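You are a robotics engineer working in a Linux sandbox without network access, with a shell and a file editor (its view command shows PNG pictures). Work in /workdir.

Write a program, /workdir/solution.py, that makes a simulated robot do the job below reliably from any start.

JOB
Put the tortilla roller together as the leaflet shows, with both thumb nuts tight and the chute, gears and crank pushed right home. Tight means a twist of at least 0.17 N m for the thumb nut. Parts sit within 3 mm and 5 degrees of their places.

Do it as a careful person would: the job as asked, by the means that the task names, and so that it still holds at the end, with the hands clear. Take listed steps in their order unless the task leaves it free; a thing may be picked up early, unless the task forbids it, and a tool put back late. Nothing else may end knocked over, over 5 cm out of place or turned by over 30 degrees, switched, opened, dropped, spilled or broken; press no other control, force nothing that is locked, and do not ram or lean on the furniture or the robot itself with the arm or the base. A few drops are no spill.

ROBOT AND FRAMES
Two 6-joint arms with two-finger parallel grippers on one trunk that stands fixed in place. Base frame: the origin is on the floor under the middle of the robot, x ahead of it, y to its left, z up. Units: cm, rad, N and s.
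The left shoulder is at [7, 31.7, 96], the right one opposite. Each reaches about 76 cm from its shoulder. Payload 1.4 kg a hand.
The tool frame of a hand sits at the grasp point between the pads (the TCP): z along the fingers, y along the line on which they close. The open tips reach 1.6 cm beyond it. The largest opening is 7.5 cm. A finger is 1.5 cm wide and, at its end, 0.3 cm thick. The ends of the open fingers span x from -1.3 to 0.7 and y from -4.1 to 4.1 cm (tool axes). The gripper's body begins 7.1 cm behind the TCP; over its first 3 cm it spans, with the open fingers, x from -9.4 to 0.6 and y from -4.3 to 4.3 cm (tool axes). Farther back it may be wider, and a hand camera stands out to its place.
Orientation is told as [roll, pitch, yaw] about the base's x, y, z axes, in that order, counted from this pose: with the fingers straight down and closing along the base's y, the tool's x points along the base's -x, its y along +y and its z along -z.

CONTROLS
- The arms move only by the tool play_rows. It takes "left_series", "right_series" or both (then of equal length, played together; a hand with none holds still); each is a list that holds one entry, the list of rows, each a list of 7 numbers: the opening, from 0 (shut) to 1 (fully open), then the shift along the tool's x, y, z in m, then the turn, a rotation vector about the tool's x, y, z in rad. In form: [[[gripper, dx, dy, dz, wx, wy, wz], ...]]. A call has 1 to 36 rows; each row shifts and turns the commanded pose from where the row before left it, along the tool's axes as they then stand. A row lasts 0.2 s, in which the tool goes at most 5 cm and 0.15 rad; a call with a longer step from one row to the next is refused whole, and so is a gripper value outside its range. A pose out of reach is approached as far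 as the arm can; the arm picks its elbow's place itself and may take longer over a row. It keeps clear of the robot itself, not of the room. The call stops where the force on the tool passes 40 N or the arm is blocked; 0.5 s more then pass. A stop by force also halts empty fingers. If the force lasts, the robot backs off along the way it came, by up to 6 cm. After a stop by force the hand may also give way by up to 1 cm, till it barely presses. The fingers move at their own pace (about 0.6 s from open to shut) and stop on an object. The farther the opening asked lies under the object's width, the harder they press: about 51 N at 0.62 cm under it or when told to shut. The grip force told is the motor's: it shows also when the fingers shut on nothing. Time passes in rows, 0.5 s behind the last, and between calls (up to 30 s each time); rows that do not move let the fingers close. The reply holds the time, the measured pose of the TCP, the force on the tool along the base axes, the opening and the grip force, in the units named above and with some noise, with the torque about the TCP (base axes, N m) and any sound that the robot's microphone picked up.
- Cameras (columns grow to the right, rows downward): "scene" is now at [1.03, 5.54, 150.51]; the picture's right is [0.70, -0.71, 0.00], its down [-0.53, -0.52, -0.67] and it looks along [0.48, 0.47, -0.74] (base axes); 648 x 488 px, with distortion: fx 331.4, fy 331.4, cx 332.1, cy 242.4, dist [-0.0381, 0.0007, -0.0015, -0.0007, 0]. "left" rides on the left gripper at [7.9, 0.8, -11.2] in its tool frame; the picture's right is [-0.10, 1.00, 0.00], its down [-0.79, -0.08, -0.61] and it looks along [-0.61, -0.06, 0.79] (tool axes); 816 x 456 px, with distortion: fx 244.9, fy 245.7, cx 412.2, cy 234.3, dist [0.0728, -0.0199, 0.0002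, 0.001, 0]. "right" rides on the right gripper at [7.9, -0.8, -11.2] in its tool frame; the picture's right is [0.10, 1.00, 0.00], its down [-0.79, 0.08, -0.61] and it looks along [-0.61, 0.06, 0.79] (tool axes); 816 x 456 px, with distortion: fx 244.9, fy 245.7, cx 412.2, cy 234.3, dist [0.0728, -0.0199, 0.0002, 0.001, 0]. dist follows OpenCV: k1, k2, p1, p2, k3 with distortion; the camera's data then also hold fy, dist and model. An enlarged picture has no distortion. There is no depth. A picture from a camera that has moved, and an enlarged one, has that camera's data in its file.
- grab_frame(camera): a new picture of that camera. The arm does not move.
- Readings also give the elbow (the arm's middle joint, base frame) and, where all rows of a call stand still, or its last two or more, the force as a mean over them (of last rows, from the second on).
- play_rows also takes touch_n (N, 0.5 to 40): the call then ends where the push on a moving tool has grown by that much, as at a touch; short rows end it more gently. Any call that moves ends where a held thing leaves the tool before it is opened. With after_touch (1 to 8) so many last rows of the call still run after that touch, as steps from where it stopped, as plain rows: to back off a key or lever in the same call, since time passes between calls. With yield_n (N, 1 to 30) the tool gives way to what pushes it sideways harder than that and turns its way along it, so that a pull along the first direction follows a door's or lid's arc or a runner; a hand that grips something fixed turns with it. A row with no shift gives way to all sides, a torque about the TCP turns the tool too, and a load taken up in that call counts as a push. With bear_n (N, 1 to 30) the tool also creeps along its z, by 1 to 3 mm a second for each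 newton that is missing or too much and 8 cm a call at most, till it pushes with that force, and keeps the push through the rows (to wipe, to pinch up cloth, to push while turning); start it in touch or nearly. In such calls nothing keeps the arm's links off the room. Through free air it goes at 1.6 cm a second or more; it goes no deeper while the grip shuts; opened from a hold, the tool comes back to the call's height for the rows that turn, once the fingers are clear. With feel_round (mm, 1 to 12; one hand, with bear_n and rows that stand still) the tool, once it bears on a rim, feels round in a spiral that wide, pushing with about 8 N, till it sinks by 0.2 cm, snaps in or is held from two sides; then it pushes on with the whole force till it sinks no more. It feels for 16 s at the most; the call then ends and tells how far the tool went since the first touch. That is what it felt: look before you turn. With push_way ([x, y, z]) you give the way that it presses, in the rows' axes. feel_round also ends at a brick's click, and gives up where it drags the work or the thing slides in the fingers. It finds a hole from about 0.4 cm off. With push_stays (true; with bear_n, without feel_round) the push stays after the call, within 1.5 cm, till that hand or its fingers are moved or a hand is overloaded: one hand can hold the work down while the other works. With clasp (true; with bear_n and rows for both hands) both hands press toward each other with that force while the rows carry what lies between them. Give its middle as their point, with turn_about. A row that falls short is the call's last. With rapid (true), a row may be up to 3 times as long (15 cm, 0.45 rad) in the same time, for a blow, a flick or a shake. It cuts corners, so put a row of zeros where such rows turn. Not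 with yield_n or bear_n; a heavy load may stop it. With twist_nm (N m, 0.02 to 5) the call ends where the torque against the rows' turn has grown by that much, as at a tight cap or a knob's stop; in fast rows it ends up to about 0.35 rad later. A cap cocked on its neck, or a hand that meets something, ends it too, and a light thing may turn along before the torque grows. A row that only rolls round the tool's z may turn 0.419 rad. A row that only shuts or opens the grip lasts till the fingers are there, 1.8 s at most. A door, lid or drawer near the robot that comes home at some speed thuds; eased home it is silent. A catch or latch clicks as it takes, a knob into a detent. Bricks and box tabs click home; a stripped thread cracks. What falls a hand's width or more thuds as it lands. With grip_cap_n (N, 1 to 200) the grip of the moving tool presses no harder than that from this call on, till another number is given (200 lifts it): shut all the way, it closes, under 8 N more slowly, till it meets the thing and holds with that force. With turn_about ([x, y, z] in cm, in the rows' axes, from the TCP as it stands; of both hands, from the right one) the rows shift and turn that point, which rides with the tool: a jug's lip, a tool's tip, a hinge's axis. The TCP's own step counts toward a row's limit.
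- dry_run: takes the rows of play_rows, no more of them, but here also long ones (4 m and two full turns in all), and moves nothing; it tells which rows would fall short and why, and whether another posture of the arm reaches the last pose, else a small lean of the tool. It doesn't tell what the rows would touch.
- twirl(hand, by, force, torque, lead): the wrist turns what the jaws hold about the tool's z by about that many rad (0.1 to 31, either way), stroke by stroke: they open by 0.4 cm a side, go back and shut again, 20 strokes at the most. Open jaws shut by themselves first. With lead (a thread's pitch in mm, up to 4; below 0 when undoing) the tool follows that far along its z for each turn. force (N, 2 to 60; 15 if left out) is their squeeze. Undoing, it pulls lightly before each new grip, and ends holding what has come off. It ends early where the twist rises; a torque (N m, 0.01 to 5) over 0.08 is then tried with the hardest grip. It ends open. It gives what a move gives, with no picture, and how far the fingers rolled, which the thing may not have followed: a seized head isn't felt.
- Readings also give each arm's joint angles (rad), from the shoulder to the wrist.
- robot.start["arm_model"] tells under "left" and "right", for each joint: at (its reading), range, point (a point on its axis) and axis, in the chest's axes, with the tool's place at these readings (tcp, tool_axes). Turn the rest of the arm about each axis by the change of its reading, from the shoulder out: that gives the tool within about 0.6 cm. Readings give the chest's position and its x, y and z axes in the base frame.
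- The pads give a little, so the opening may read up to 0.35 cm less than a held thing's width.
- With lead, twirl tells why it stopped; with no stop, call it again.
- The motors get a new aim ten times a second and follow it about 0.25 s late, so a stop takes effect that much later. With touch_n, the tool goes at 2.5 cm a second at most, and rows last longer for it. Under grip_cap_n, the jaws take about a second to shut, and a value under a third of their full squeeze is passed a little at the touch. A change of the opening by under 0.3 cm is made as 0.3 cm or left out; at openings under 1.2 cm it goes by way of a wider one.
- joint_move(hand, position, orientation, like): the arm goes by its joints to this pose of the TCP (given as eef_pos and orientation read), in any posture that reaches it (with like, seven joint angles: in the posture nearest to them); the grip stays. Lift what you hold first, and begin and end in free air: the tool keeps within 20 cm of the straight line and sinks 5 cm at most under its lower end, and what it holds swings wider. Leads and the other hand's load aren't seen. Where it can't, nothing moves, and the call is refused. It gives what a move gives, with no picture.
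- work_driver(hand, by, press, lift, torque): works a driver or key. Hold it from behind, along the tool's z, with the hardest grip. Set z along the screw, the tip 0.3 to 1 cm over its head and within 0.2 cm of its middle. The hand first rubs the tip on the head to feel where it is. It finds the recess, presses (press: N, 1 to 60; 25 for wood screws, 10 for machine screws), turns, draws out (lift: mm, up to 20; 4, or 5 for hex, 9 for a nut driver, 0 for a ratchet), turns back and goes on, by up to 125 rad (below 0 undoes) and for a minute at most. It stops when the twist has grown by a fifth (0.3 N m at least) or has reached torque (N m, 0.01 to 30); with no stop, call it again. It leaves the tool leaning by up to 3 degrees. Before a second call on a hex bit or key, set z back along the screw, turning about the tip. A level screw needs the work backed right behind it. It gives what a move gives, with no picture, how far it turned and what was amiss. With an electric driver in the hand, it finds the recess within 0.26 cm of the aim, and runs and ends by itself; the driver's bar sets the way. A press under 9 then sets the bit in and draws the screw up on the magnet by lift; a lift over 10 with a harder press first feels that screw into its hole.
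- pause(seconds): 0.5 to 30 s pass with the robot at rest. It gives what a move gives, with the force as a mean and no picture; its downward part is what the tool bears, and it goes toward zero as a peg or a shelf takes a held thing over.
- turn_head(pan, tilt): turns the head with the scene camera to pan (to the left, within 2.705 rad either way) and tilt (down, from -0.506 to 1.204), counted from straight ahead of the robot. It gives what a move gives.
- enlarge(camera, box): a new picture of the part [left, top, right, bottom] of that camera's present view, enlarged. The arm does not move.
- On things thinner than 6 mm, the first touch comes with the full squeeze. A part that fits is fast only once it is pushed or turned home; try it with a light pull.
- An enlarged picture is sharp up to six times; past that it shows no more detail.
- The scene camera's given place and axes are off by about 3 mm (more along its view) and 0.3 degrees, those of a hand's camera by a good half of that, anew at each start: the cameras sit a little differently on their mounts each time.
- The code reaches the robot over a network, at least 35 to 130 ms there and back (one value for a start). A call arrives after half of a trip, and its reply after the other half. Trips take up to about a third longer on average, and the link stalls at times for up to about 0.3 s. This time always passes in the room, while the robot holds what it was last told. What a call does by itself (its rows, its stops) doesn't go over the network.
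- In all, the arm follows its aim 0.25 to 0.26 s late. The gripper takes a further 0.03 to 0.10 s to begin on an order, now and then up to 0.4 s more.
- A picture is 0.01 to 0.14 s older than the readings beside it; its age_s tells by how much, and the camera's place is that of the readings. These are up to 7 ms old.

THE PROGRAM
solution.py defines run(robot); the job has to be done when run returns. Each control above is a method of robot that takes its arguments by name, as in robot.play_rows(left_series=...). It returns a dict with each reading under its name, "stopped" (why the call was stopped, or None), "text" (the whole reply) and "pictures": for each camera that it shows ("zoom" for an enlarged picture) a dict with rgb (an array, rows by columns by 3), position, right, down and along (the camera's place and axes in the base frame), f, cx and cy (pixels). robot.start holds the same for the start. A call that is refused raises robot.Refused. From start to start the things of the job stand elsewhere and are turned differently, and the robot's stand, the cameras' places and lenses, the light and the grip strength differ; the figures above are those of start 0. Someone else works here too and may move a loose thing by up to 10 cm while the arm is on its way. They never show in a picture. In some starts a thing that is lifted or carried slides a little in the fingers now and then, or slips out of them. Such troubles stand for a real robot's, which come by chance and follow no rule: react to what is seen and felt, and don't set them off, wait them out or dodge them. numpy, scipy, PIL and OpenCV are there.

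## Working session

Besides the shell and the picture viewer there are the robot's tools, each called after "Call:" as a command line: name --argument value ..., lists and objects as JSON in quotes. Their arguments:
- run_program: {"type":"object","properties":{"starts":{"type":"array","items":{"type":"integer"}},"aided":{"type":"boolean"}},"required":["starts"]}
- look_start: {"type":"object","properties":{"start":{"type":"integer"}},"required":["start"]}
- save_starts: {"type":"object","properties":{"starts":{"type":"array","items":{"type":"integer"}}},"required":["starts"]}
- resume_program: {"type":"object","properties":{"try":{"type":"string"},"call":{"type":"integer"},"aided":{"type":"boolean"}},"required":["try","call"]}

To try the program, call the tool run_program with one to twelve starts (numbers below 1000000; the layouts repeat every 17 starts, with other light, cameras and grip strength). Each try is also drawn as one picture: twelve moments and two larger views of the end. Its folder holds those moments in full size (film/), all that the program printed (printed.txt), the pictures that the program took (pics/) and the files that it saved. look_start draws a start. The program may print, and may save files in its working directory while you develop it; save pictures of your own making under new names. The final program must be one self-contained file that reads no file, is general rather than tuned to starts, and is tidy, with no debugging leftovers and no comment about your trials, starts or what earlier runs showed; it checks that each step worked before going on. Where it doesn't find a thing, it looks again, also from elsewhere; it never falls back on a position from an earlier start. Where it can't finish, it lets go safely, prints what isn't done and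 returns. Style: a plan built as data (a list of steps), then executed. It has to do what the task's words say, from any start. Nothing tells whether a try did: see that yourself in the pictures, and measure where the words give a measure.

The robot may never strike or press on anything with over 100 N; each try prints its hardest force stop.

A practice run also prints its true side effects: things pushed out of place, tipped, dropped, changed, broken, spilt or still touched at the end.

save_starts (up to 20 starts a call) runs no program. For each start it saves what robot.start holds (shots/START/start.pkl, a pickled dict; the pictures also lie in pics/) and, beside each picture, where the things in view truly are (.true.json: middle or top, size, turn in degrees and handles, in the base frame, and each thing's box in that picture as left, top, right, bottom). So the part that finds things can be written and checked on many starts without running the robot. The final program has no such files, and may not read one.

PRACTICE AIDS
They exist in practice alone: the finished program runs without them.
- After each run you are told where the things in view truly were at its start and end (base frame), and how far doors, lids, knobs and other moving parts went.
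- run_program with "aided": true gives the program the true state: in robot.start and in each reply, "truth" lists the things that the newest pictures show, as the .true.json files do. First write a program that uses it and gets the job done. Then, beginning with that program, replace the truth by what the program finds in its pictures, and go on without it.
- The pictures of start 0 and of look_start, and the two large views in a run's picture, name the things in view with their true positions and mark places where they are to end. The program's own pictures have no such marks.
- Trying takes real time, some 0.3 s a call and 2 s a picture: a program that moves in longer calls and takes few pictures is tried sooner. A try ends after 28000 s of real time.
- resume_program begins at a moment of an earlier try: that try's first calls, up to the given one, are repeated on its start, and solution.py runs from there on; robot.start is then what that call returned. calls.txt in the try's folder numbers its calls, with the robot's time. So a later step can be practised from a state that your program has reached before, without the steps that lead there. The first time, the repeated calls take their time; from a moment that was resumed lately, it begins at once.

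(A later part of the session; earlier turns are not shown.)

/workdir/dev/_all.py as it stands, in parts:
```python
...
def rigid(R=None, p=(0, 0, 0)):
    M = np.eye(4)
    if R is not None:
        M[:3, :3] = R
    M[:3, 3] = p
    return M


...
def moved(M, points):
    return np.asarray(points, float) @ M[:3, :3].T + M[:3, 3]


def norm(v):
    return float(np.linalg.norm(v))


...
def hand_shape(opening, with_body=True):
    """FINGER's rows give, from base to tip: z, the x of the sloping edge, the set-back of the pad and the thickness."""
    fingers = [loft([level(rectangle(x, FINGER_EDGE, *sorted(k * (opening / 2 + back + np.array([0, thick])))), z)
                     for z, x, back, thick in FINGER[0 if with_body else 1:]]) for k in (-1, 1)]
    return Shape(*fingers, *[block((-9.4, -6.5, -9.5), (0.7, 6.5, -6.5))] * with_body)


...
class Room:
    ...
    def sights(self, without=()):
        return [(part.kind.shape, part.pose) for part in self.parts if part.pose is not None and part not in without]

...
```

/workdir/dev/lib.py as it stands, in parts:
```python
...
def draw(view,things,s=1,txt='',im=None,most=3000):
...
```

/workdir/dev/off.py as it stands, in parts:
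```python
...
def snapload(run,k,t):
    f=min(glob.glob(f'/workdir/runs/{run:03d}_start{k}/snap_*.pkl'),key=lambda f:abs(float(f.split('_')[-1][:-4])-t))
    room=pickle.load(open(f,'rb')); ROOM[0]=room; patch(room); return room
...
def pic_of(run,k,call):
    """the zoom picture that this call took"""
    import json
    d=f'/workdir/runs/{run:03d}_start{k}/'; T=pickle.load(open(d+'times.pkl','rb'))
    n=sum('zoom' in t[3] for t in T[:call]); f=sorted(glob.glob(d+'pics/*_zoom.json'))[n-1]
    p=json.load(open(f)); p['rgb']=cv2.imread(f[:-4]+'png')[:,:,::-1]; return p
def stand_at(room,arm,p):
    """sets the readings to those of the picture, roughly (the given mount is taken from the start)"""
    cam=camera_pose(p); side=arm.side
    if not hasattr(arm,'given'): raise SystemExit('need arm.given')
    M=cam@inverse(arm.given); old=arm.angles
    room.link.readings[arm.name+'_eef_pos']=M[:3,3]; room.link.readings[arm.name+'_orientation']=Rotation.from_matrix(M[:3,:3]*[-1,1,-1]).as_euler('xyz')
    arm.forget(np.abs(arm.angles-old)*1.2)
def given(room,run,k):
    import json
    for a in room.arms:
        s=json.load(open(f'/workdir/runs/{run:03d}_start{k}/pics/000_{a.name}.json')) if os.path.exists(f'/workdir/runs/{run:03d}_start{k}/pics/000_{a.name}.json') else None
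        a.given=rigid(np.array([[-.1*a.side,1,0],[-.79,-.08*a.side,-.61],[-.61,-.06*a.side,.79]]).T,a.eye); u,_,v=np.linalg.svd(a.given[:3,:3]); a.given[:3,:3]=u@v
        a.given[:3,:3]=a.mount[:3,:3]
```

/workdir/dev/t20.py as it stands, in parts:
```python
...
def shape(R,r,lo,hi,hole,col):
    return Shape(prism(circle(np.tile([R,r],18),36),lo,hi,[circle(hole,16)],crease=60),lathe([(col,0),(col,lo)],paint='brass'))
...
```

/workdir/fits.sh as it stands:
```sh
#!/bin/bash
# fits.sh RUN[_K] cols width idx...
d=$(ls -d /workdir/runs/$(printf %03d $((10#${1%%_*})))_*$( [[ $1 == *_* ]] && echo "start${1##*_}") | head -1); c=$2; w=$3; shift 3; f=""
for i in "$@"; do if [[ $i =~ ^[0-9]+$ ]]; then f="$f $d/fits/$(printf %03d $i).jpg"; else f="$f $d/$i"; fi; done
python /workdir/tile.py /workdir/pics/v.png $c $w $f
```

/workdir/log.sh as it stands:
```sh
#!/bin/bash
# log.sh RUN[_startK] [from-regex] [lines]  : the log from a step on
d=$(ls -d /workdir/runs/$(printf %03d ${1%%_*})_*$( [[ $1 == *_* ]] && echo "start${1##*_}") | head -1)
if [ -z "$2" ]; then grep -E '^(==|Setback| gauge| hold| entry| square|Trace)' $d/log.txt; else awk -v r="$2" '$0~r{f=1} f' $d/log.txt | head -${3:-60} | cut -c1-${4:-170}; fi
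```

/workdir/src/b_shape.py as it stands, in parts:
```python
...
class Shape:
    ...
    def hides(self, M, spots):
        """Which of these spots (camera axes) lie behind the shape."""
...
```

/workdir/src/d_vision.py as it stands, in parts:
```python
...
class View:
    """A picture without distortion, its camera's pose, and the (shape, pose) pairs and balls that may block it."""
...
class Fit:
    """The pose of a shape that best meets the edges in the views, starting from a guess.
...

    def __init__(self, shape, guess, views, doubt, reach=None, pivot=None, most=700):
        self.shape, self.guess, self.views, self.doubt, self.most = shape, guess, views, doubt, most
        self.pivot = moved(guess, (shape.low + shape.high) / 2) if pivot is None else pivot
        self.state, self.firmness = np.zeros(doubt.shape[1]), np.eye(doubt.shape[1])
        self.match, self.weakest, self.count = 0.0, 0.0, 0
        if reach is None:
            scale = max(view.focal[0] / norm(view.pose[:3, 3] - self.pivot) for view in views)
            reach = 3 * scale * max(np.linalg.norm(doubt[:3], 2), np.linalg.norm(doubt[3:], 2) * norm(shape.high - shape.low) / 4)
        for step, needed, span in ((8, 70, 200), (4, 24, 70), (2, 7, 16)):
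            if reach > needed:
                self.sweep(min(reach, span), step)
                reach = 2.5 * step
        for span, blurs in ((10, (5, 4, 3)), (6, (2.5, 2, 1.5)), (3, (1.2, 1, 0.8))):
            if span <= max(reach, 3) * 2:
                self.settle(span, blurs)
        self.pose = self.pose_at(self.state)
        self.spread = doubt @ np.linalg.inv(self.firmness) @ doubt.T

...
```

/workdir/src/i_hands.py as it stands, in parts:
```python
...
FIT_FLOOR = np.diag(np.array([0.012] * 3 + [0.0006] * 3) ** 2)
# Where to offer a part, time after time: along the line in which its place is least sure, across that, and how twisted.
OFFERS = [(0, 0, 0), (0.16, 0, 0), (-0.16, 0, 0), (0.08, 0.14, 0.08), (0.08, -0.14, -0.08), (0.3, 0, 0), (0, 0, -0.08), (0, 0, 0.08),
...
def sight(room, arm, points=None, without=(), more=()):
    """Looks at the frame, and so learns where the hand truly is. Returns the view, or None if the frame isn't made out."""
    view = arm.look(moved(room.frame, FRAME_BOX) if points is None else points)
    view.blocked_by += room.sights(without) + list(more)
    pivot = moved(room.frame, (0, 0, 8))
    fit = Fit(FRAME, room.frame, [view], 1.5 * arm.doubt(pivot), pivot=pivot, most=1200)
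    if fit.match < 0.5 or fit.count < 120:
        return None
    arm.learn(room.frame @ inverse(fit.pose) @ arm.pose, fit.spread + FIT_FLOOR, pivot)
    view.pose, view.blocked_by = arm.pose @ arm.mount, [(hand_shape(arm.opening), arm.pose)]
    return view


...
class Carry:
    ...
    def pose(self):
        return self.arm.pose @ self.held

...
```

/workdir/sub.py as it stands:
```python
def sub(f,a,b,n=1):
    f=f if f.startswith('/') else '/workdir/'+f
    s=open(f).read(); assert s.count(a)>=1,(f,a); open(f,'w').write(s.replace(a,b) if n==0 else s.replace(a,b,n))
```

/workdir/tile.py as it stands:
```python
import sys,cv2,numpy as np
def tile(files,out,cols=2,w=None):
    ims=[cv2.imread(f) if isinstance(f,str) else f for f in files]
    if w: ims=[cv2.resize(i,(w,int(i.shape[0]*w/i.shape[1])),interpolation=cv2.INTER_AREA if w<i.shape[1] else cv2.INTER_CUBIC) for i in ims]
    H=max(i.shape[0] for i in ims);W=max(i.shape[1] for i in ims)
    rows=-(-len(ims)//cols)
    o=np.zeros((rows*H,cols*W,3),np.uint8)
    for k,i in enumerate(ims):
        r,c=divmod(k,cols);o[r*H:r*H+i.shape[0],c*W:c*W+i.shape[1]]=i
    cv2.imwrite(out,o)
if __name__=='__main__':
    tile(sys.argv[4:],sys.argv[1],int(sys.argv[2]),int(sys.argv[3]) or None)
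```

View /workdir/pics/v.png

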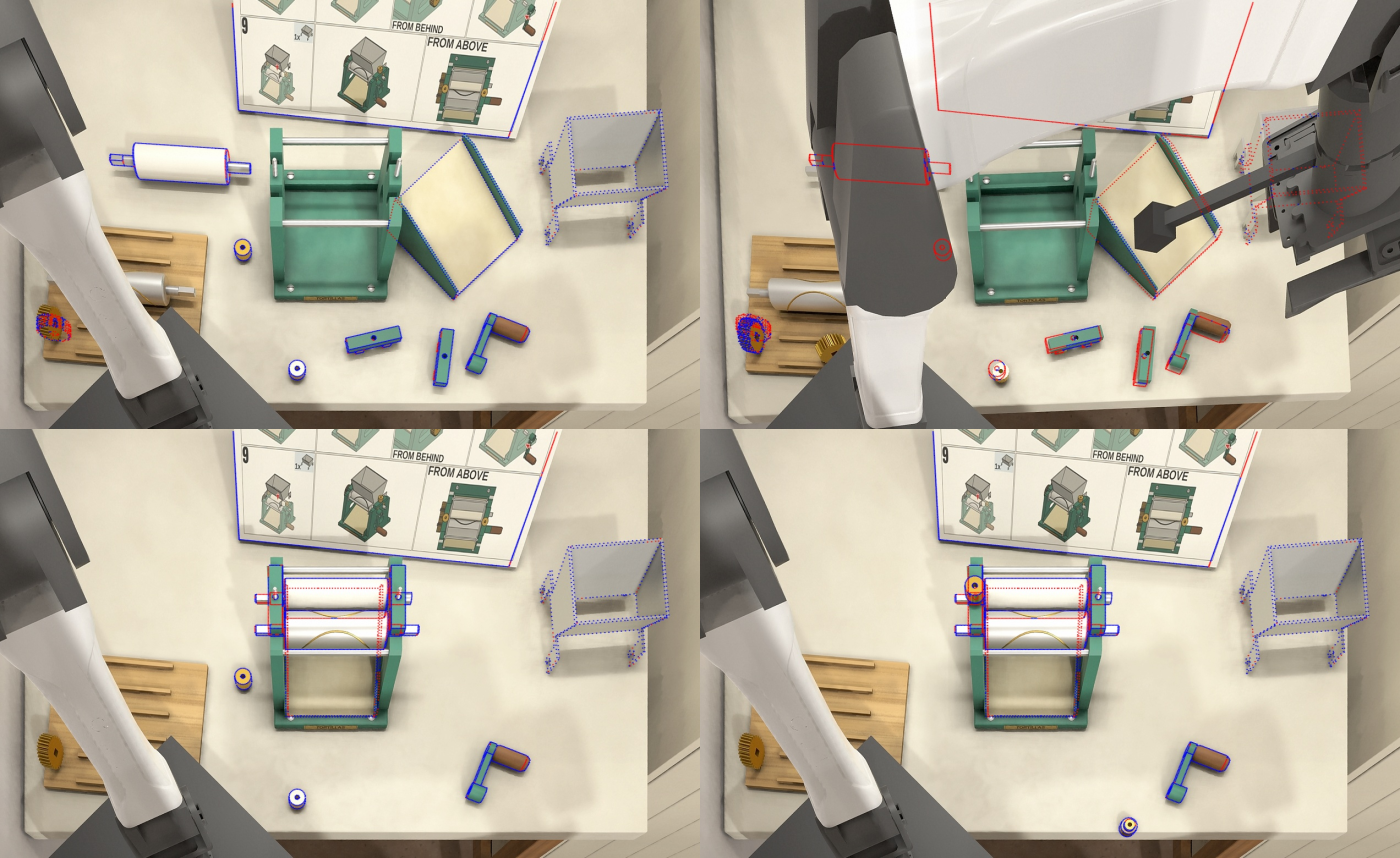

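```bash
cd /workdir; cat src/g_plan.py
```

```text
# ---------------------------------------------------------------- choosing an arm and a hold

HOVER, REACH_IN, LET_GO = 4.0, 1.2, 0.7
DETOUR = 7
DOWNWARD = np.diag([-1.0, 1, -1])
RESTING_SPOTS = [(x, y) for x in range(-40, 41, 2) for y in range(-21, 8, 2)]
OFF_THE_TABLE = [box((-60, -60, 0), (60, -24.6, 12)), box((47, -60, 0), (90, 60, 12))]


class Entry:
    """A way to put a part in or down: its poses from where it hovers to where it is let go, and its price.
    A way to put it down also tells the pose in which it comes to rest."""

    def __init__(self, poses, cost=0.0, rest=None):
        self.poses, self.cost, self.rest = np.array(poses), cost, rest


# An arm's grip on a part, told for the turn `same` that leaves the part as it is, and the side (tool axes) from which
# the hand comes. A hold that is too skewed to carry the part comes with the poses through which to drag it.
Hold = collections.namedtuple('Hold', 'cost arm same grip width side drag', defaults=[-Z, None])


def strain(arm, tools):
    """Joint angles for tool poses (moments last), and a price that rises near the joints' limits."""
    angles = angles_for(arm.side, tools)
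    slack = arm.slack(angles).min(-1)
    return angles, np.where((slack > 0.05) & (tools[..., -1, 2, 2] < 0.1), 0.12 / np.maximum(slack, 0.05), np.inf)


def squeeze(gaps):
    return np.where(gaps > 0.04, 0.25 / (np.maximum(gaps, 0) + 0.12), np.inf)


def approach(tools, sides=-Z):
    stages = np.stack([tools, tools, tools, shift(z=1.5) @ tools], -3)
    stages[..., :3, 3] += np.array([0, 1.5, HOVER, 0])[:, None] * (tools[..., :3, :3] @ sides[..., None])[..., None, :, 0]
    return stages


def pick_gaps(room, arm, part, pose, angles, widths, margin=0.35):
    """How closely the hand passes all things on these approaches to the part at this pose."""
    floor = box((-15, -15, -2), (15, 15, 0), shift(*pose[:2, 3], moved(pose, part.kind.skin)[:, 2].min()))
    obstacles = room.obstacles(None, [part], placed(part.kind.solids, pose) + [floor])
    return clearance(arm, angles[:, :3], widths[:, None] + REACH_IN, obstacles, margin=margin).min(1) if len(angles) else np.zeros(0)


def squirming(kind, tools, widths):
    """The price of pinching a roller's drum askew, from which it rolls out of the fingers."""
    return 30 * tools[..., 2, 1] ** 2 * (widths > 3) * (kind in ROLLERS)


def pick_costs(room, arm, part, pose, roughly=False):
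    """The price of each of the kind's grips (columns) on the part at this pose, for each of its like turns (rows)."""
    kind = part.kind
    tools = (pose @ kind.alike)[:, None] @ kind.grips
    angles, costs = strain(arm, tools[:, :, None] if roughly else approach(tools))
    if not roughly:
        reached = np.isfinite(costs)
        costs[reached] += squeeze(pick_gaps(room, arm, part, pose, angles[reached], np.broadcast_to(kind.widths, costs.shape)[reached]))
    return costs + kind.costs + squirming(kind, tools, kind.widths)


def entry_costs(room, arm, part, entry, turns, grips_, widths, roughly=False, grace=0.0):
    """The price of the entry for each grip (columns), with the part turned in each of these ways (rows)."""
    tools = np.moveaxis((entry.poses[:, None] @ turns)[:, :, None] @ grips_, 0, 2)
    leaving = tools[:, :, -1:] @ np.array([shift(z=z) for z in (0, -1.5, -3)])
    angles, costs = strain(arm, np.concatenate([tools, leaving], 2))
    openings = np.broadcast_to(widths[:, None] + LET_GO * (np.arange(angles.shape[2]) >= len(entry.poses)), angles.shape[:3])
    if np.isfinite(costs).any() and not roughly:
        obstacles = room.obstacles(None, [part])
        for moments, weight in ((slice(-3, -2), 1), (slice(None), 0.5)):
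            left = np.isfinite(costs)
            if left.any():
                costs[left] += weight * squeeze(clearance(arm, angles[left][:, moments], openings[left][:, moments], obstacles).min(1) + grace)
    return costs + entry.cost


class Planner:
    """Finds the cheapest way to bring a part to one of its entries: at once, or by way of a free place on the table."""

    def __init__(self, room, part, entries=(), keep_free=()):
        self.room, self.part, self.kind, self.entries, self.keep_free = room, part, part.kind, entries, keep_free
        self.endings = {}

    def ending(self, arm):
        """What the cheapest entry costs with each grip."""
        if arm not in self.endings:
            kind, costs = self.kind, np.full(len(self.kind.grips), np.inf)
            for entry in self.entries:
                costs = np.minimum(costs, entry_costs(self.room, arm, self.part, entry, kind.alike, kind.grips, kind.widths).min(0))
            self.endings[arm] = costs
        return self.endings[arm]

    def onward(self, pose, roughly):
        """What it costs to bring the part in from this pose; failing that, to lift and turn it; failing that, to drag it on."""
        goals = np.array([entry.poses[-1] for entry in self.entries] or [pose])[:, None] @ self.kind.alike
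        further = 2 * DETOUR + 2 * np.linalg.norm((goals - pose)[..., :3, :3], axis=(2, 3)).min()
        lifted = min((pick_costs(self.room, arm, self.part, pose, roughly) + np.minimum(self.ending(arm), further)).min()
                     for arm in self.room.hands)
        return min(lifted, 5 * DETOUR + 0.5 * min(norm(pose[:2, 3] - (6, 30 * arm.side)) for arm in self.room.hands))

    def gaps(self, poses, flattened_to=np.inf, every=2):
        """How far the part stays from the table's edges and from all that stands on it, at these poses."""
        points = self.kind.skin[::every] @ np.swapaxes(poses[..., :3, :3], -1, -2) + poses[..., None, :3, 3]
        points[..., 2] = TABLE + np.clip(points[..., 2] - TABLE, 0.9, flattened_to)
        more = [*self.keep_free, *placed(OFF_THE_TABLE, self.room.frame)]
        return self.room.obstacles(None, [self.part], more).distance(points, 2.0).min(-1)

    def stances(self):
        """Ways to set the part down: as it is let go, as it then rests, and the price. Parts that can roll cost more,
        and a toppled bar is let go at a lean from which it falls upright."""
        kind, rests, toppled = self.kind, self.kind.rests, bool(self.part.pose[2, 2] < 0.7)
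        level_ = {GEAR: [(rests[-1], 0)] + [(rests[0] @ spin, 4) for spin in spins(X, 28)[:6:2]],
                  CRANK: [(rest, 0) for rest in rests[:2]],
                  NUT: [(rests[0], 0)] + [(rests[-1], 3)] * toppled}.get(kind, [(rests[0], 0)])
        leans = [(Y, 21), (Y, 26), (X, 55), (X, 70)] if kind is BAR and toppled else []
        return ([(rest, rest, price) for rest, price in level_]
                + [(kind.grounded(turn(axis, angle * DEG)), shift(y=-4 * axis[0]) @ rests[0], 0.05 * angle) for axis, angle in leans])

    def resting_places(self, stances):
        """Entries that set the part down somewhere free; it costs more to cover a thing."""
        places = np.array([self.room.frame @ shift(*spot) @ M for spot in RESTING_SPOTS for M in spins(Z, 12)])
        poses, rests, prices = zip(*((places @ pose, places @ rest, np.full(len(places), price)) for pose, rest, price in stances))
        poses, rests, prices = map(np.concatenate, (poses, rests, prices))
        some = np.random.default_rng(0).permutation(len(poses))[:12000]
        some = some[self.gaps(poses[some], every=len(self.kind.skin) // 25 + 1) > 0.7][:1200]
        poses, rests, prices = poses[some], rests[some], prices[some]
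        gaps = np.minimum(np.minimum(self.gaps(poses), self.gaps(rests)), self.gaps(shift(z=4) @ poses))
        prices = prices + 2 / np.maximum(gaps, 0.1) - 1 + 3 * (self.gaps(poses, 0.9) < 0)
        return [Entry([shift(z=3) @ poses[k], poses[k]], prices[k], rests[k]) for k in np.flatnonzero(gaps > 0.7)[:700]]

    def drags(self):
        """Entries that move the part a little way, barely lifted."""
        pose, lift, steps = self.part.pose, shift(z=0.4), np.arange(-12, 13, 2)
        drop = TABLE - moved(pose, self.kind.skin)[:, 2].min()
        ends = np.array([shift(x, y, drop) @ turn(Z, yaw * DEG, self.part.centre) @ pose for x in steps for y in steps for yaw in range(-30, 31, 15)])
        ends = ends[self.gaps(ends) > 0.7]
        ways = np.array([[lift @ between(pose, shift(z=max(-drop, 0)) @ end, share) for share in np.linspace(0, 1, 7)] + [end] for end in ends])
        ways = ways[self.gaps(ways[:, :-1]).min(1) > min(0.5, self.gaps(lift @ pose) - 0.1)] if len(ways) else ways
        return [Entry(way, 0.1 * norm(gap(pose, way[-1]) * [1, 1, 1, 10, 10, 10]), way[-1]) for way in ways]

    def best_detour(self, arm, entries, turns, grips_, widths, costs):
        """The cheapest of these entries for grips with these prices, counting what follows: (price, entry, turn, grip)."""
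        rough = [(entry_costs(self.room, arm, self.part, entry, turns, grips_, widths, True) + costs).min() for entry in entries]
        rough = [price + self.onward(entry.rest, True) if np.isfinite(price) else price for price, entry in zip(rough, entries)]
        best = (np.inf, None, None, None)
        for k in np.argsort(rough)[:400]:
            if rough[k] + 2.5 >= best[0]:
                break
            prices = entry_costs(self.room, arm, self.part, entries[k], turns, grips_, widths) + costs
            if np.isfinite(prices.min()) and (price := prices.min() + self.onward(entries[k].rest, False)) < best[0]:
                best = (price, entries[k], *np.unravel_index(prices.argmin(), prices.shape))
        return best

    def dislike(self, tools, near):
        """A price for tool poses that are turned otherwise than `near`, or are like holds that have failed."""
        prices = 0 if near is None else 8 * np.linalg.norm((tools - near)[..., :3, :3], axis=(-2, -1))
        return prices + sum(4 * np.exp(-np.linalg.norm((tools - poor) * [1.5, 1.5, 1.5, 0.3], axis=(-2, -1))) for poor in self.room.poor_holds)

    def skewed_grips(self, arm, near, margin):
        """Searches round the usual grips for pinches that fit where those don't: their tool poses, widths, sides and prices."""
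        kind, chance, tip = self.kind, np.random.default_rng(0), 1.1
        seeds = ((self.part.pose @ kind.alike)[:, None] @ kind.grips).reshape(-1, 4, 4)
        which, skews = chance.integers(len(seeds), size=30000), chance.normal(size=(30000, 4)) * (0.35, 0.35, 0.35, 0.6)
        for spread in (0.2, 0.15, 0.1, 0.1, 0.05, 0.05, 0.03, 0.02, 0.02, 0.01):
            usual, tools = seeds[which], seeds[which]
            tools[:, :3, :3] = Rotation.from_rotvec(skews[:, :3]).as_matrix() @ usual[:, :3, :3]
            tools[:, :3, 3] += tip * (usual - tools)[:, :3, 2]
            skew = np.arccos(np.clip((usual[:, :3, 1] * tools[:, :3, 1]).sum(1), 0.5, 1))
            widths = (kind.widths[which % len(kind.grips)] + tip * np.sin(skew)) / np.cos(skew)
            sides = np.outer(np.sin(skews[:, 3]), X) - np.outer(np.cos(skews[:, 3]), Z)
            angles, prices = strain(arm, approach(tools, sides))
            prices += skews[:, 3] ** 2 + 4 * skew ** 2 + 12 * (tools - usual)[:, 2, 1] ** 2 + squirming(kind, tools, widths) + self.dislike(tools, near)
            prices[(skew > 0.85) | (widths + REACH_IN > WIDEST)] = np.inf
            reached = np.isfinite(prices)
            gaps = pick_gaps(self.room, arm, self.part, self.part.pose, angles[reached], widths[reached], margin)
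            prices[reached] += np.where(gaps > 0.04, 2 * squeeze(gaps), 100 - 20 * gaps)
            order = np.argsort(prices)
            best = order[np.sort(np.unique(which[order], return_index=True)[1])][:40]
            skews = (skews[best, None] + chance.normal(size=(len(best), 60, 4)) * spread * (np.arange(60) > 0)[:, None]).reshape(-1, 4)
            which = np.repeat(which[best], 60)
        best = best[prices[best] < 100]
        return tools[best], widths[best], sides[best], prices[best]

    def hold(self, arms, near=None):
        """The cheapest hold on the lying part, or None; with `near`, one that is turned much like this tool pose."""
        kind, pose, picks, holds = self.kind, self.part.pose, {}, []
        if self.entries and not any(np.isfinite(self.ending(arm)).any() for arm in self.room.hands):
            raise Trouble(f'no hand can put the {kind.name} in its place')
        for arm in arms:
            picks[arm] = pick_costs(self.room, arm, self.part, pose) + self.dislike((pose @ kind.alike)[:, None] @ kind.grips, near)
            costs = picks[arm] + self.ending(arm)
            same, which = np.unravel_index(costs.argmin(), costs.shape)
            holds.append(Hold(costs.min(), arm, kind.alike[same], kind.grips[which], kind.widths[which]))
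        for arm, costs in picks.items():
            if costs.min() + DETOUR + 4 < min(hold.cost for hold in holds):
                some = np.argsort(costs, axis=None)[:min(np.isfinite(costs).sum(), 60)]
                same, which = np.unravel_index(some, costs.shape)
                price, _, _, k = self.best_detour(arm, self.resting_places(self.stances()), kind.alike,
                                                  kind.alike[same] @ kind.grips[which], kind.widths[which], costs.flat[some])
                if k is not None:
                    holds.append(Hold(price + DETOUR, arm, kind.alike[same[k]], kind.grips[which[k]], kind.widths[which[k]]))
        for margin in (0.35, 0, -0.3):
            for arm in arms if np.isinf(min(hold.cost for hold in holds)) else ():
                tools, widths, sides, costs = self.skewed_grips(arm, near, margin)
                if len(tools):
                    grips_ = inverse(pose) @ tools
                    price, entry, _, k = self.best_detour(arm, self.drags(), np.eye(4)[None], grips_, widths, costs)
                    holds.append(Hold(price + DETOUR, arm, np.eye(4), grips_[k], widths[k], sides[k], entry.poses) if entry else
                                 Hold(costs[0] + 20 * DETOUR, arm, np.eye(4), grips_[0], widths[0], sides[0]))
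        return min((hold for hold in holds if np.isfinite(hold.cost)), key=lambda hold: hold.cost, default=None)

    def entry(self, carry, rest_first=False):
        """The cheapest entry for the part as it truly lies in the hand; failing all, one that sets it down as it hangs."""
        grip, width, turns = inverse(carry.held)[None], np.array([carry.width]), self.kind.alike
        price, entry, same = np.inf, None, None
        if not rest_first:
            prices = np.array([entry_costs(self.room, carry.arm, self.part, one, turns, grip, width, grace=0.1)[:, 0] for one in self.entries])
            k, same = np.unravel_index(prices.argmin(), prices.shape)
            price, entry = prices.min(), self.entries[k]
        hanging = [(self.kind.grounded(rigid(carry.pose[:3, :3], np.zeros(3))), self.kind.rests[0], 0)]
        for stances, dear in ((self.stances(), DETOUR + 4), (hanging, np.inf)):
            if price >= dear:
                detour = self.best_detour(carry.arm, self.resting_places(stances), turns, grip, width, 0)
                if detour[0] + DETOUR < price:
                    price, entry, same = detour[:3]
        if np.isinf(price):
            raise Trouble(f'the {self.kind.name} can be brought nowhere with this grip')
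        return Entry(entry.poses @ turns[same], entry.cost, None if entry.rest is None else entry.rest @ turns[same])


def viewpoints(room, arm, target, distances, gap_wanted):
    """Joint angles from which the hand's camera sees the target just past the fingers, and where the camera then is."""
    bearing = np.arctan2(target[1] - 30 * arm.side, target[0] - 6)
    turns = np.array([(bearing + swing, -lean, roll) for swing in np.arange(-3, 4) * 0.4 for lean in np.arange(0, 1.5, 0.2)
                      for roll in np.arange(-4, 5) * 0.4])
    axes = Rotation.from_euler('ZYZ', turns).as_matrix() @ DOWNWARD
    tools = np.tile(np.eye(4), (len(distances), len(axes), 1, 1))
    tools[..., :3, :3] = axes
    for k, distance in enumerate(distances):
        tools[k, :, :3, 3] = target - axes @ (arm.mount[:3, 3] + distance * np.array([-0.33, 0, 0.944]))
    angles = angles_for(arm.side, tools.reshape(-1, 4, 4))
    angles = angles[arm.slack(angles) > 0.15]
    angles = angles[clearance(arm, angles, WIDEST, room.obstacles(arm), far=gap_wanted + 1) > gap_wanted] if len(angles) else angles
    return angles, (links(arm.side, angles)[-1] @ arm.mount)[:, :3, 3]
```

```bash
cd /workdir; ./fits.sh 53_34 2 640 347 349 351 352; ./log.sh 53_19 | grep -n -A3 Setback | cut -c1-170; ./log.sh 53_19 '== put a gear on the forming' 12 150
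```

```text
44:Setback at "start a thumb nut on the left stud": the nut is not where it was.
45-== start a thumb nut on the left stud AFTER SETBACK (call 226, t=385, real 609)
46- hold nut left cost=1.2 w=2.3 p=[ -6.4 -19.8   2.1] z=[ 0.42 -0.   -0.91] y=[0. 1. 0.]
47- hold nut left cost=2.3 w=2.3 p=[ -6.4 -19.8   2.1] z=[ 0.42 -0.04 -0.91] y=[ 0.1  1.  -0. ]
--
68:Setback at "put a gear on the forming roller": no gear is to be seen.
69-== put a gear on the forming roller AFTER SETBACK (call 473, t=896, real 1263)
70- square -0.2
71- hold gear left cost=2.7 w=4.0 p=[-42.6 -20.    3. ] z=[-0.31  0.64 -0.7 ] y=[-0.92 -0.02  0.39]
== put a gear on the forming roller (call 473, t=896, real 1263)
Setback at "put a gear on the forming roller": no gear is to be seen.
== put a gear on the forming roller AFTER SETBACK (call 473, t=896, real 1263)
   fit#368 frame m=0.78 w=0.73 n=558 d=[-0.  0. -0.] [ 0. -0.  0.] 0.2s
   fit#369 frame m=0.78 w=0.73 n=558 d=[-0. -0.  0.] [-0. -0. -0.] 0.2s
   call488 left {} p=[48.1, 23.07, 91.91] f=[-3.2, 0.3, 0.3] tq=[-0.03, 0.02, 0.02] o=7.51 g=0.0  
   fit#370 frame m=0.84 w=0.82 n=459 d=[-0.09 -0.23  0.1 ] [-0.6  0.2 -0.4] 0.2s
   fit#371 other m=0.78 w=0.72 n=400 d=[-0.02  0.08  0.04] [0.1 0.2 0.2] 0.1s
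   fit#372 other m=0.78 w=0.72 n=400 d=[-0.02  0.07  0.03] [ 0.1 15.1  0.2] 0.1s
   fit#373 other m=0.78 w=0.72 n=400 d=[-0.02  0.08  0.03] [ 0.1 30.1  0.2] 0.1s
   fit#374 other m=0.67 w=0.64 n=405 d=[-0.03  0.11  0.05] [  0.2 -44.3   0.1] 0.1s
   fit#375 other m=0.78 w=0.72 n=401 d=[-0.02  0.08  0.04] [  0.1 -29.8   0.2] 0.1s
```

View /workdir/pics/v.png

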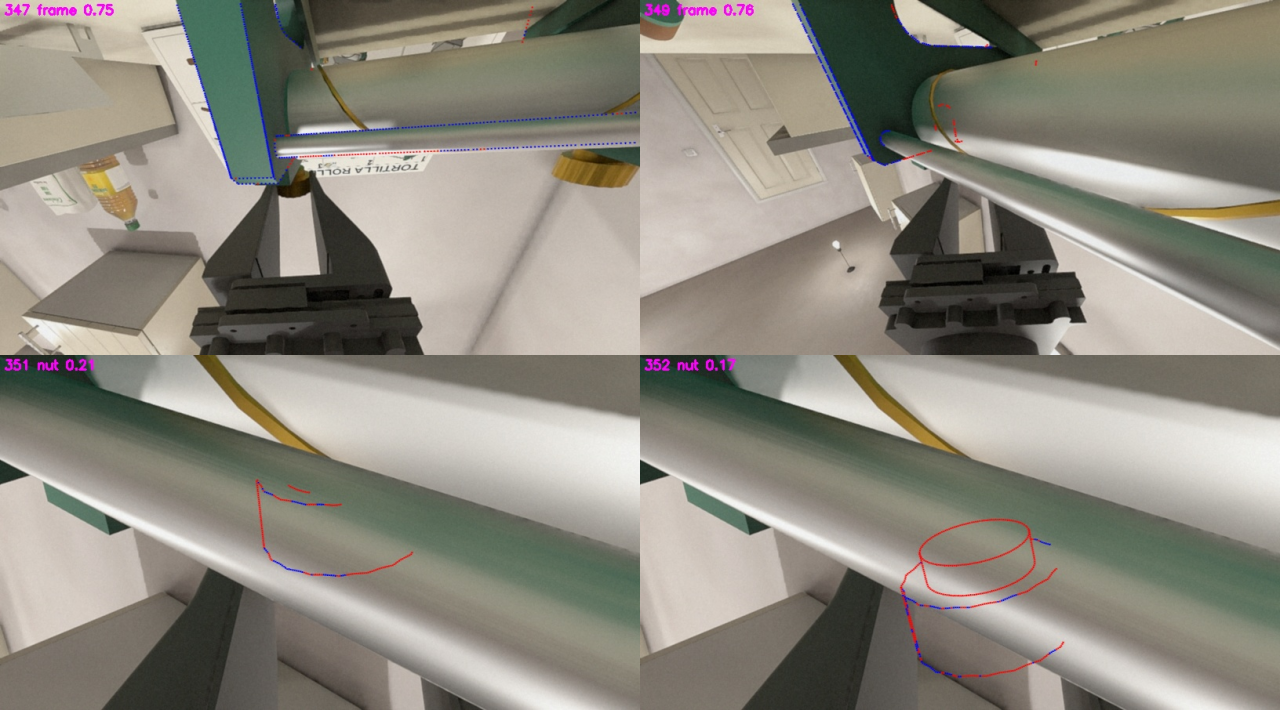

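```bash
cd /workdir; cat src/b_shape.py
```

```text
# ---------------------------------------------------------------- shapes

ALONG_X = rigid(np.array([Y, Z, X]).T)


def circle(radius, count=32, centre=(0, 0), start=0.0, sweep=None):
    angles = start + (np.arange(count) * 2 * np.pi / count if sweep is None else np.linspace(0, sweep, count))
    return np.stack([np.cos(angles), np.sin(angles)], 1) * np.reshape(radius, (-1, 1)) + centre


def rectangle(x0, x1, y0, y1):
    return np.array([[x0, y0], [x1, y0], [x1, y1], [x0, y1]], float)


def level(outline, z):
    return np.column_stack([outline, np.full(len(outline), z)])


def loft(rings, bores=(), at=np.eye(4), crease=26, paint=None):
    """A solid through counter-clockwise rings, listed from below; each bore is a list of rings too.
    Bends of more than `crease` degrees show as edges."""
    points, faces, lids = [], [], ([], [])
    for k, stack in enumerate([rings, *bores]):
        loops = []
        for ring in stack:
            loops.append(list(range(len(points), len(points) + len(ring))))
            points += list(ring[::-1] if k else ring)
        for low, high in zip(loops, loops[1:]):
            faces += [[[low[i - 1], low[i], high[i], high[i - 1]]] for i in range(len(low))]
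        lids[0].append(loops[0][::-1])
        lids[1].append(loops[-1])
    return moved(at, points), faces + list(lids), crease, paint


def prism(outline, low, high, holes=(), **more):
    return loft([level(outline, low), level(outline, high)], [[level(h, low), level(h, high)] for h in holes], **more)


def lathe(profile, count=32, centre=(0, 0), **more):
    return loft([level(circle(r, count, centre), z) for r, z in profile], **more)


def block(low, high, **more):
    return prism(rectangle(low[0], high[0], low[1], high[1]), low[2], high[2], **more)


class Shape:
    """The faces and edges of a rigid thing, as a camera would see them."""

    def __init__(self, *solids, paint='any'):
        self.paints = tuple(dict.fromkeys(solid[3] or paint for solid in solids))
        sides, creases, painted, count, face = [], [], [], 0, 0
        for points, faces, crease, own_paint in solids:
            for loops in faces:
                sides += [(count + loop[i - 1], count + loop[i], face) for loop in loops for i in range(len(loop))]
                creases.append(crease)
                painted.append(self.paints.index(own_paint or paint))
                face += 1
            count += len(points)
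        self.points = np.vstack([solid[0] for solid in solids])
        self.low, self.high = self.points.min(0), self.points.max(0)
        self.sides = np.array(sides)
        self.first = np.searchsorted(self.sides[:, 2], np.arange(face))
        normals = np.add.reduceat(np.cross(self.points[self.sides[:, 0]], self.points[self.sides[:, 1]]), self.first)
        self.normals = normals / np.maximum(np.linalg.norm(normals, axis=1, keepdims=True), 1e-12)
        owner = {(a, b): f for a, b, f in sides}
        self.edges = np.array([(a, b, f, owner[b, a]) for a, b, f in sides if a < b])
        bend = (self.normals[self.edges[:, 2]] * self.normals[self.edges[:, 3]]).sum(1)
        self.sharp = bend < np.cos(np.array(creases)[self.edges[:, 2]] * DEG)
        self.painted = np.array(painted)[self.edges[:, 2]]

    def seen_from(self, M):
        """Corners, face normals and face offsets in the camera's axes; an offset under 0 faces the camera."""
        points, normals = moved(M, self.points), self.normals @ M[:3, :3].T
        return points, normals, (normals * points[self.sides[self.first, 0]]).sum(1)

    def hides(self, M, spots):
        """Which of these spots (camera axes) lie behind the shape."""
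        points, normals, offsets = self.seen_from(M)
        hidden = np.zeros(len(spots), bool)
        front = (offsets < -1e-6) & (np.minimum.reduceat(points[self.sides[:, 0], 2], self.first) > 0.3)
        if not front.any():
            return hidden
        flat = (points[:, :2] / np.maximum(points[:, 2:], 0.3)).astype(np.float32)
        rays = spots / spots[:, 2:]
        sides = self.sides[front[self.sides[:, 2]]]
        a, b = flat[sides[:, 0]], flat[sides[:, 1]]
        near = np.flatnonzero(((rays[:, :2] > a.min(0)) & (rays[:, :2] < a.max(0))).all(1))
        u, v = rays[near, :1].astype(np.float32), rays[near, 1:2].astype(np.float32)
        rise = b[:, 1] - a[:, 1]
        slope = (b[:, 0] - a[:, 0]) / np.where(rise == 0, 1, rise)
        crossed = ((a[:, 1] > v) != (b[:, 1] > v)) & (u < a[:, 0] + (v - a[:, 1]) * slope)
        inside = np.logical_xor.reduceat(crossed, np.searchsorted(sides[:, 2], np.flatnonzero(front)), axis=1)
        depth = offsets[front] / np.minimum(rays[near] @ normals[front].T, -1e-9)
        hidden[near] = (inside & (depth < spots[near, 2:] - 0.04)).any(1)
        return hidden

    def edge_spots(self, M, view, most):
        """Evenly spread spots on the edges in view: the edge and the share along it, for each."""
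        points, _, offsets = self.seen_from(M)
        one, other = offsets[self.edges[:, 2]] < 0, offsets[self.edges[:, 3]] < 0
        ahead = (points[self.edges[:, :2], 2] > 1).all(1)
        chosen = np.flatnonzero(((one != other) | (one & self.sharp)) & ahead)
        if not len(chosen):
            return chosen, np.zeros(0)
        a, b = points[self.edges[chosen, 0]], points[self.edges[chosen, 1]]
        lengths = np.minimum(np.linalg.norm(view.pixels(b) - view.pixels(a), axis=1), 2500) + 1e-9
        ends = np.cumsum(lengths)
        marks = np.arange(1, ends[-1], 2.5)
        which = np.searchsorted(ends, marks)
        share = 1 - (ends[which] - marks) / lengths[which]
        keep = np.flatnonzero(view.shows(view.pixels(a[which] + (b - a)[which] * share[:, None]), 4))
        if len(keep) > most:
            keep = keep[np.linspace(0, len(keep) - 1, most).astype(int)]
        return chosen[which[keep]], share[keep]

    def on_edges(self, edges, share):
        a, b = self.points[self.edges[edges, 0]], self.points[self.edges[edges, 1]]
        return a + (b - a) * share[:, None], b - a


# ---------------------------------------------------------------- solids to keep clear of

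def box(low, high, at=np.eye(4)):
    low, high = np.array(low, float), np.array(high, float)
    return at @ shift(*(low + high) / 2), (high - low) / 2, False


def rod(radius, low, high, centre=(0, 0), at=np.eye(4)):
    return at @ shift(*centre, (low + high) / 2), np.array([radius, radius, (high - low) / 2]), True


def placed(solids, pose):
    return [(pose @ M, half, is_round) for M, half, is_round in solids]


def skin(solids, step=1.2):
    """Points all over the surface of the solids."""
    points = []
    for M, half, is_round in solids:
        marks = [np.linspace(-h, h, int(2 * h / step) + 2) for h in half]
        if is_round:
            ring = circle(half[0], 4 * int(half[0] / step + 2))
            own = np.vstack([level(ring, z) for z in marks[2]])
        else:
            own = np.stack(np.meshgrid(*marks), -1).reshape(-1, 3)
            own = own[(np.abs(own) > half - 1e-6).any(1)]
        points.append(moved(M, own))
    return np.vstack(points)


class Obstacles:
    def __init__(self, solids):
        poses = np.array([solid[0] for solid in solids])
        self.axes, self.centres = poses[:, :3, :3], poses[:, :3, 3]
        self.halves = np.array([solid[1] for solid in solids])
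        self.round = np.array([solid[2] for solid in solids])
        self.spans = np.einsum('mij,mj->mi', np.abs(self.axes), self.halves)

    def distance(self, points, far):
        """How far each point lies from the nearest solid (below 0: inside), up to `far`."""
        flat = np.ascontiguousarray(points.reshape(-1, 3).T)
        least = np.full(flat.shape[1], far)
        low, high = flat.min(1) - far, flat.max(1) + far
        for k in np.flatnonzero(((self.centres + self.spans > low) & (self.centres - self.spans < high)).all(1)):
            own = np.abs(self.axes[k].T @ flat - (self.centres[k] @ self.axes[k])[:, None])
            if self.round[k]:
                own[0], own[1] = np.hypot(own[0], own[1]), 0
            own -= self.halves[k][:, None]
            least = np.minimum(least, np.sqrt((np.maximum(own, 0) ** 2).sum(0)) + np.minimum(own.max(0), 0))
        return least.reshape(points.shape[:-1])
```

```bash
cd /workdir; cp -r src /tmp/src_53; python - <<'E'
from sub import sub
sub('src/b_shape.py','''        front = (offsets < -1e-6) & (np.minimum.reduceat(points[self.sides[:, 0], 2], self.first) > 0.3)
        if not front.any():
            return hidden
        flat = (points[:, :2] / np.maximum(points[:, 2:], 0.3)).astype(np.float32)
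        rays = spots / spots[:, 2:]
        sides = self.sides[front[self.sides[:, 2]]]
        a, b = flat[sides[:, 0]], flat[sides[:, 1]]
        near = np.flatnonzero(((rays[:, :2] > a.min(0)) & (rays[:, :2] < a.max(0))).all(1))
        u, v = rays[near, :1].astype(np.float32), rays[near, 1:2].astype(np.float32)
        rise = b[:, 1] - a[:, 1]
        slope = (b[:, 0] - a[:, 0]) / np.where(rise == 0, 1, rise)
        crossed = ((a[:, 1] > v) != (b[:, 1] > v)) & (u < a[:, 0] + (v - a[:, 1]) * slope)
        inside = np.logical_xor.reduceat(crossed, np.searchsorted(sides[:, 2], np.flatnonzero(front)), axis=1)
        depth = offsets[front] / np.minimum(rays[near] @ normals[front].T, -1e-9)
''','''        front = (offsets < -1e-6) & (np.maximum.reduceat(points[self.sides[:, 0], 2], self.first) > 0.3)
        if not front.any():
            return hidden
        sides = self.sides[front[self.sides[:, 2]]]
        a, b, rays = points[sides[:, 0]], points[sides[:, 1]], np.float32(spots / spots[:, 2:])
        flat = a[:, :2] / a[:, 2:] if a[:, 2].min() > 0.3 else np.array([[-99, -99], [99, 99]])
        near = np.flatnonzero(((rays[:, :2] > flat.min(0)) & (rays[:, :2] < flat.max(0))).all(1))
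        a_below, b_below = (np.float32(end[:, 1]) > rays[near, 1:2] * np.float32(end[:, 2]) for end in (a, b))
        crossed = (a_below != b_below) & ((rays[near] @ np.float32(np.cross(a, b)).T > 0) == b_below)
        inside = np.logical_xor.reduceat(crossed, np.searchsorted(sides[:, 2], np.flatnonzero(front)), axis=1)
        depth = offsets[front] / np.minimum(rays[near] @ normals[front].T, -1e-9)
''')
sub('src/b_shape.py','''        ahead = (points[self.edges[:, :2], 2] > 1).all(1)
        chosen = np.flatnonzero(((one != other) | (one & self.sharp)) & ahead)
        if not len(chosen):
            return chosen, np.zeros(0)
        a, b = points[self.edges[chosen, 0]], points[self.edges[chosen, 1]]
''','''        chosen = np.flatnonzero(((one != other) | (one & self.sharp)) & (points[self.edges[:, :2], 2] > NEAREST).any(1))
        if not len(chosen):
            return chosen, np.zeros(0)
        a, b = points[self.edges[chosen, 0]], points[self.edges[chosen, 1]]
        cut = (NEAREST - a[:, 2]) / (b[:, 2] - a[:, 2] + 1e-9)
        first, last = np.where(a[:, 2] < NEAREST, cut, 0), np.where(b[:, 2] < NEAREST, cut, 1)
        a, b = a + (b - a) * first[:, None], a + (b - a) * last[:, None]
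''')
sub('src/b_shape.py','''        share = 1 - (ends[which] - marks) / lengths[which]
''','''        rest = (ends[which] - marks) / lengths[which]
        share = (1 - rest) * a[which, 2] / ((1 - rest) * a[which, 2] + rest * b[which, 2])
''')
sub('src/b_shape.py','''        return chosen[which[keep]], share[keep]
''','''        return chosen[which[keep]], (first[which] + (last - first)[which] * share)[keep]
''')
sub('src/b_shape.py','''ALONG_X = rigid(np.array([Y, Z, X]).T)
''','''ALONG_X = rigid(np.array([Y, Z, X]).T)
NEAREST = 3.0
''')
sub('src/d_vision.py','''reach=None, pivot=None, most=700):
        self.shape, self.guess''','''reach=None, pivot=None, most=700, start=0):
        self.shape, self.guess''')
sub('src/d_vision.py','''np.zeros(doubt.shape[1]), np.eye(doubt.shape[1])''','''np.zeros(doubt.shape[1]) + start, np.eye(doubt.shape[1])''')
sub('src/i_hands.py','''    pivot = moved(room.frame, (0, 0, 8))
    fit = Fit(FRAME, room.frame, [view], 1.5 * arm.doubt(pivot), pivot=pivot, most=1200)
    if fit.match < 0.5 or fit.count < 120:
        return None
''','''    pivot, fits = moved(room.frame, (0, 0, 8)), []
    doubt = 1.5 * arm.doubt(pivot)
    for reach, start in SIGHTING_STARTS:
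        fits.append(Fit(FRAME, room.frame, [view], doubt, reach, pivot, 1200, start))
        fit = max(fits, key=lambda fit: fit.match + fit.weakest - 0.008 * fit.state @ fit.state)
        if len(fits) > 1 and (fit.weakest > 0.5 or fit.count < 120):
            break
    if fit.match < 0.5 or fit.count < 120 or (fit.weakest < 0.42 and norm(fit.state) > 2.5):
        return None
''')
sub('src/i_hands.py','''# Where to offer a part''','''SIGHTING_STARTS = [(None, 0), (6, 0), *((20, start) for start in np.random.default_rng(0).normal(size=(6, 6)) * 0.8)]
# Where to offer a part''')
E
cd dev; cat > x25.py <<'E'
from off import *
import importlib.util
# old hides for comparison
old={}; exec(''.join(open(f).read() for f in sorted(glob.glob('/tmp/src_53/[abc]_*.py'))),old)
rng=np.random.default_rng(0); ta=tb=0; bad=tot=0
for name in ('FRAME','GEAR','HOPPER','FORMING','NUT','CHUTE'):
    new=getattr(lib,name); new=getattr(new,'shape',new); o=old[name]; o=getattr(o,'shape',o)
    for i in range(20):
        M=rigid(Rotation.random(random_state=i).as_matrix(),(0,0,40)); 
        sp=np.vstack([moved(M,new.points[rng.integers(len(new.points),size=400)]),moved(M,rng.uniform(new.low,new.high,(400,3)))])
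        t=time.process_time(); a=o.hides(M,sp); ta+=time.process_time()-t; t=time.process_time(); b=new.hides(M,sp); tb+=time.process_time()-t
        bad+=(a!=b).sum(); tot+=len(a)
print(bad,tot,ta,tb)
os.chdir('/tmp'); ims=[]
for k,t,call,o in ((29,518,301,3.43),(29,518,304,3.43),(34,1330,563,2.24)):
    room=snapload(53,k,t); arm=room.arms[0]; given(room,53,k)
    p=pic_of(53,k,call); stand_at(room,arm,p); room.link.readings['left_opening']=o
    Arm.look=lambda self,pts,least=.17: View(p,self.pose@self.mount,[(hand_shape(self.opening),self.pose)])
    v=sight(room,arm); v.blocked_by+=room.sights(); ims.append(draw(v,[(FRAME,room.frame)]))
cv2.imwrite('/workdir/pics/v.png',cv2.resize(np.vstack([np.hstack(ims[:2]),np.hstack([ims[2],ims[2]*0])]),None,fx=.8,fy=.8))
E
python x25.py
```

```text
0 96000 0.5712037920000002 0.48198228199999815
   fit#1 frame m=0.79 w=0.76 n=455 d=[-0.11  0.09 -0.27] [ 0.6  0.5 -0.2] 0.4s
   fit#2 frame m=0.81 w=0.78 n=455 d=[-0.11 -0.01 -0.18] [ 0.4  0.3 -0.1] 0.1s
   fit#3 frame m=0.81 w=0.78 n=522 d=[-0.08  0.19 -0.11] [ 0.4  0.3 -0. ] 0.4s
   fit#4 frame m=0.81 w=0.79 n=509 d=[-0.08  0.19 -0.11] [ 0.4  0.3 -0. ] 0.1s
   fit#5 frame m=0.83 w=0.82 n=451 d=[ 0.01 -0.01 -0.24] [-0.3 -0.1  0.4] 0.3s
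   fit#6 frame m=0.63 w=0.51 n=461 d=[-0.01  0.02 -0.06] [0.5 0.9 0.4] 0.1s
```

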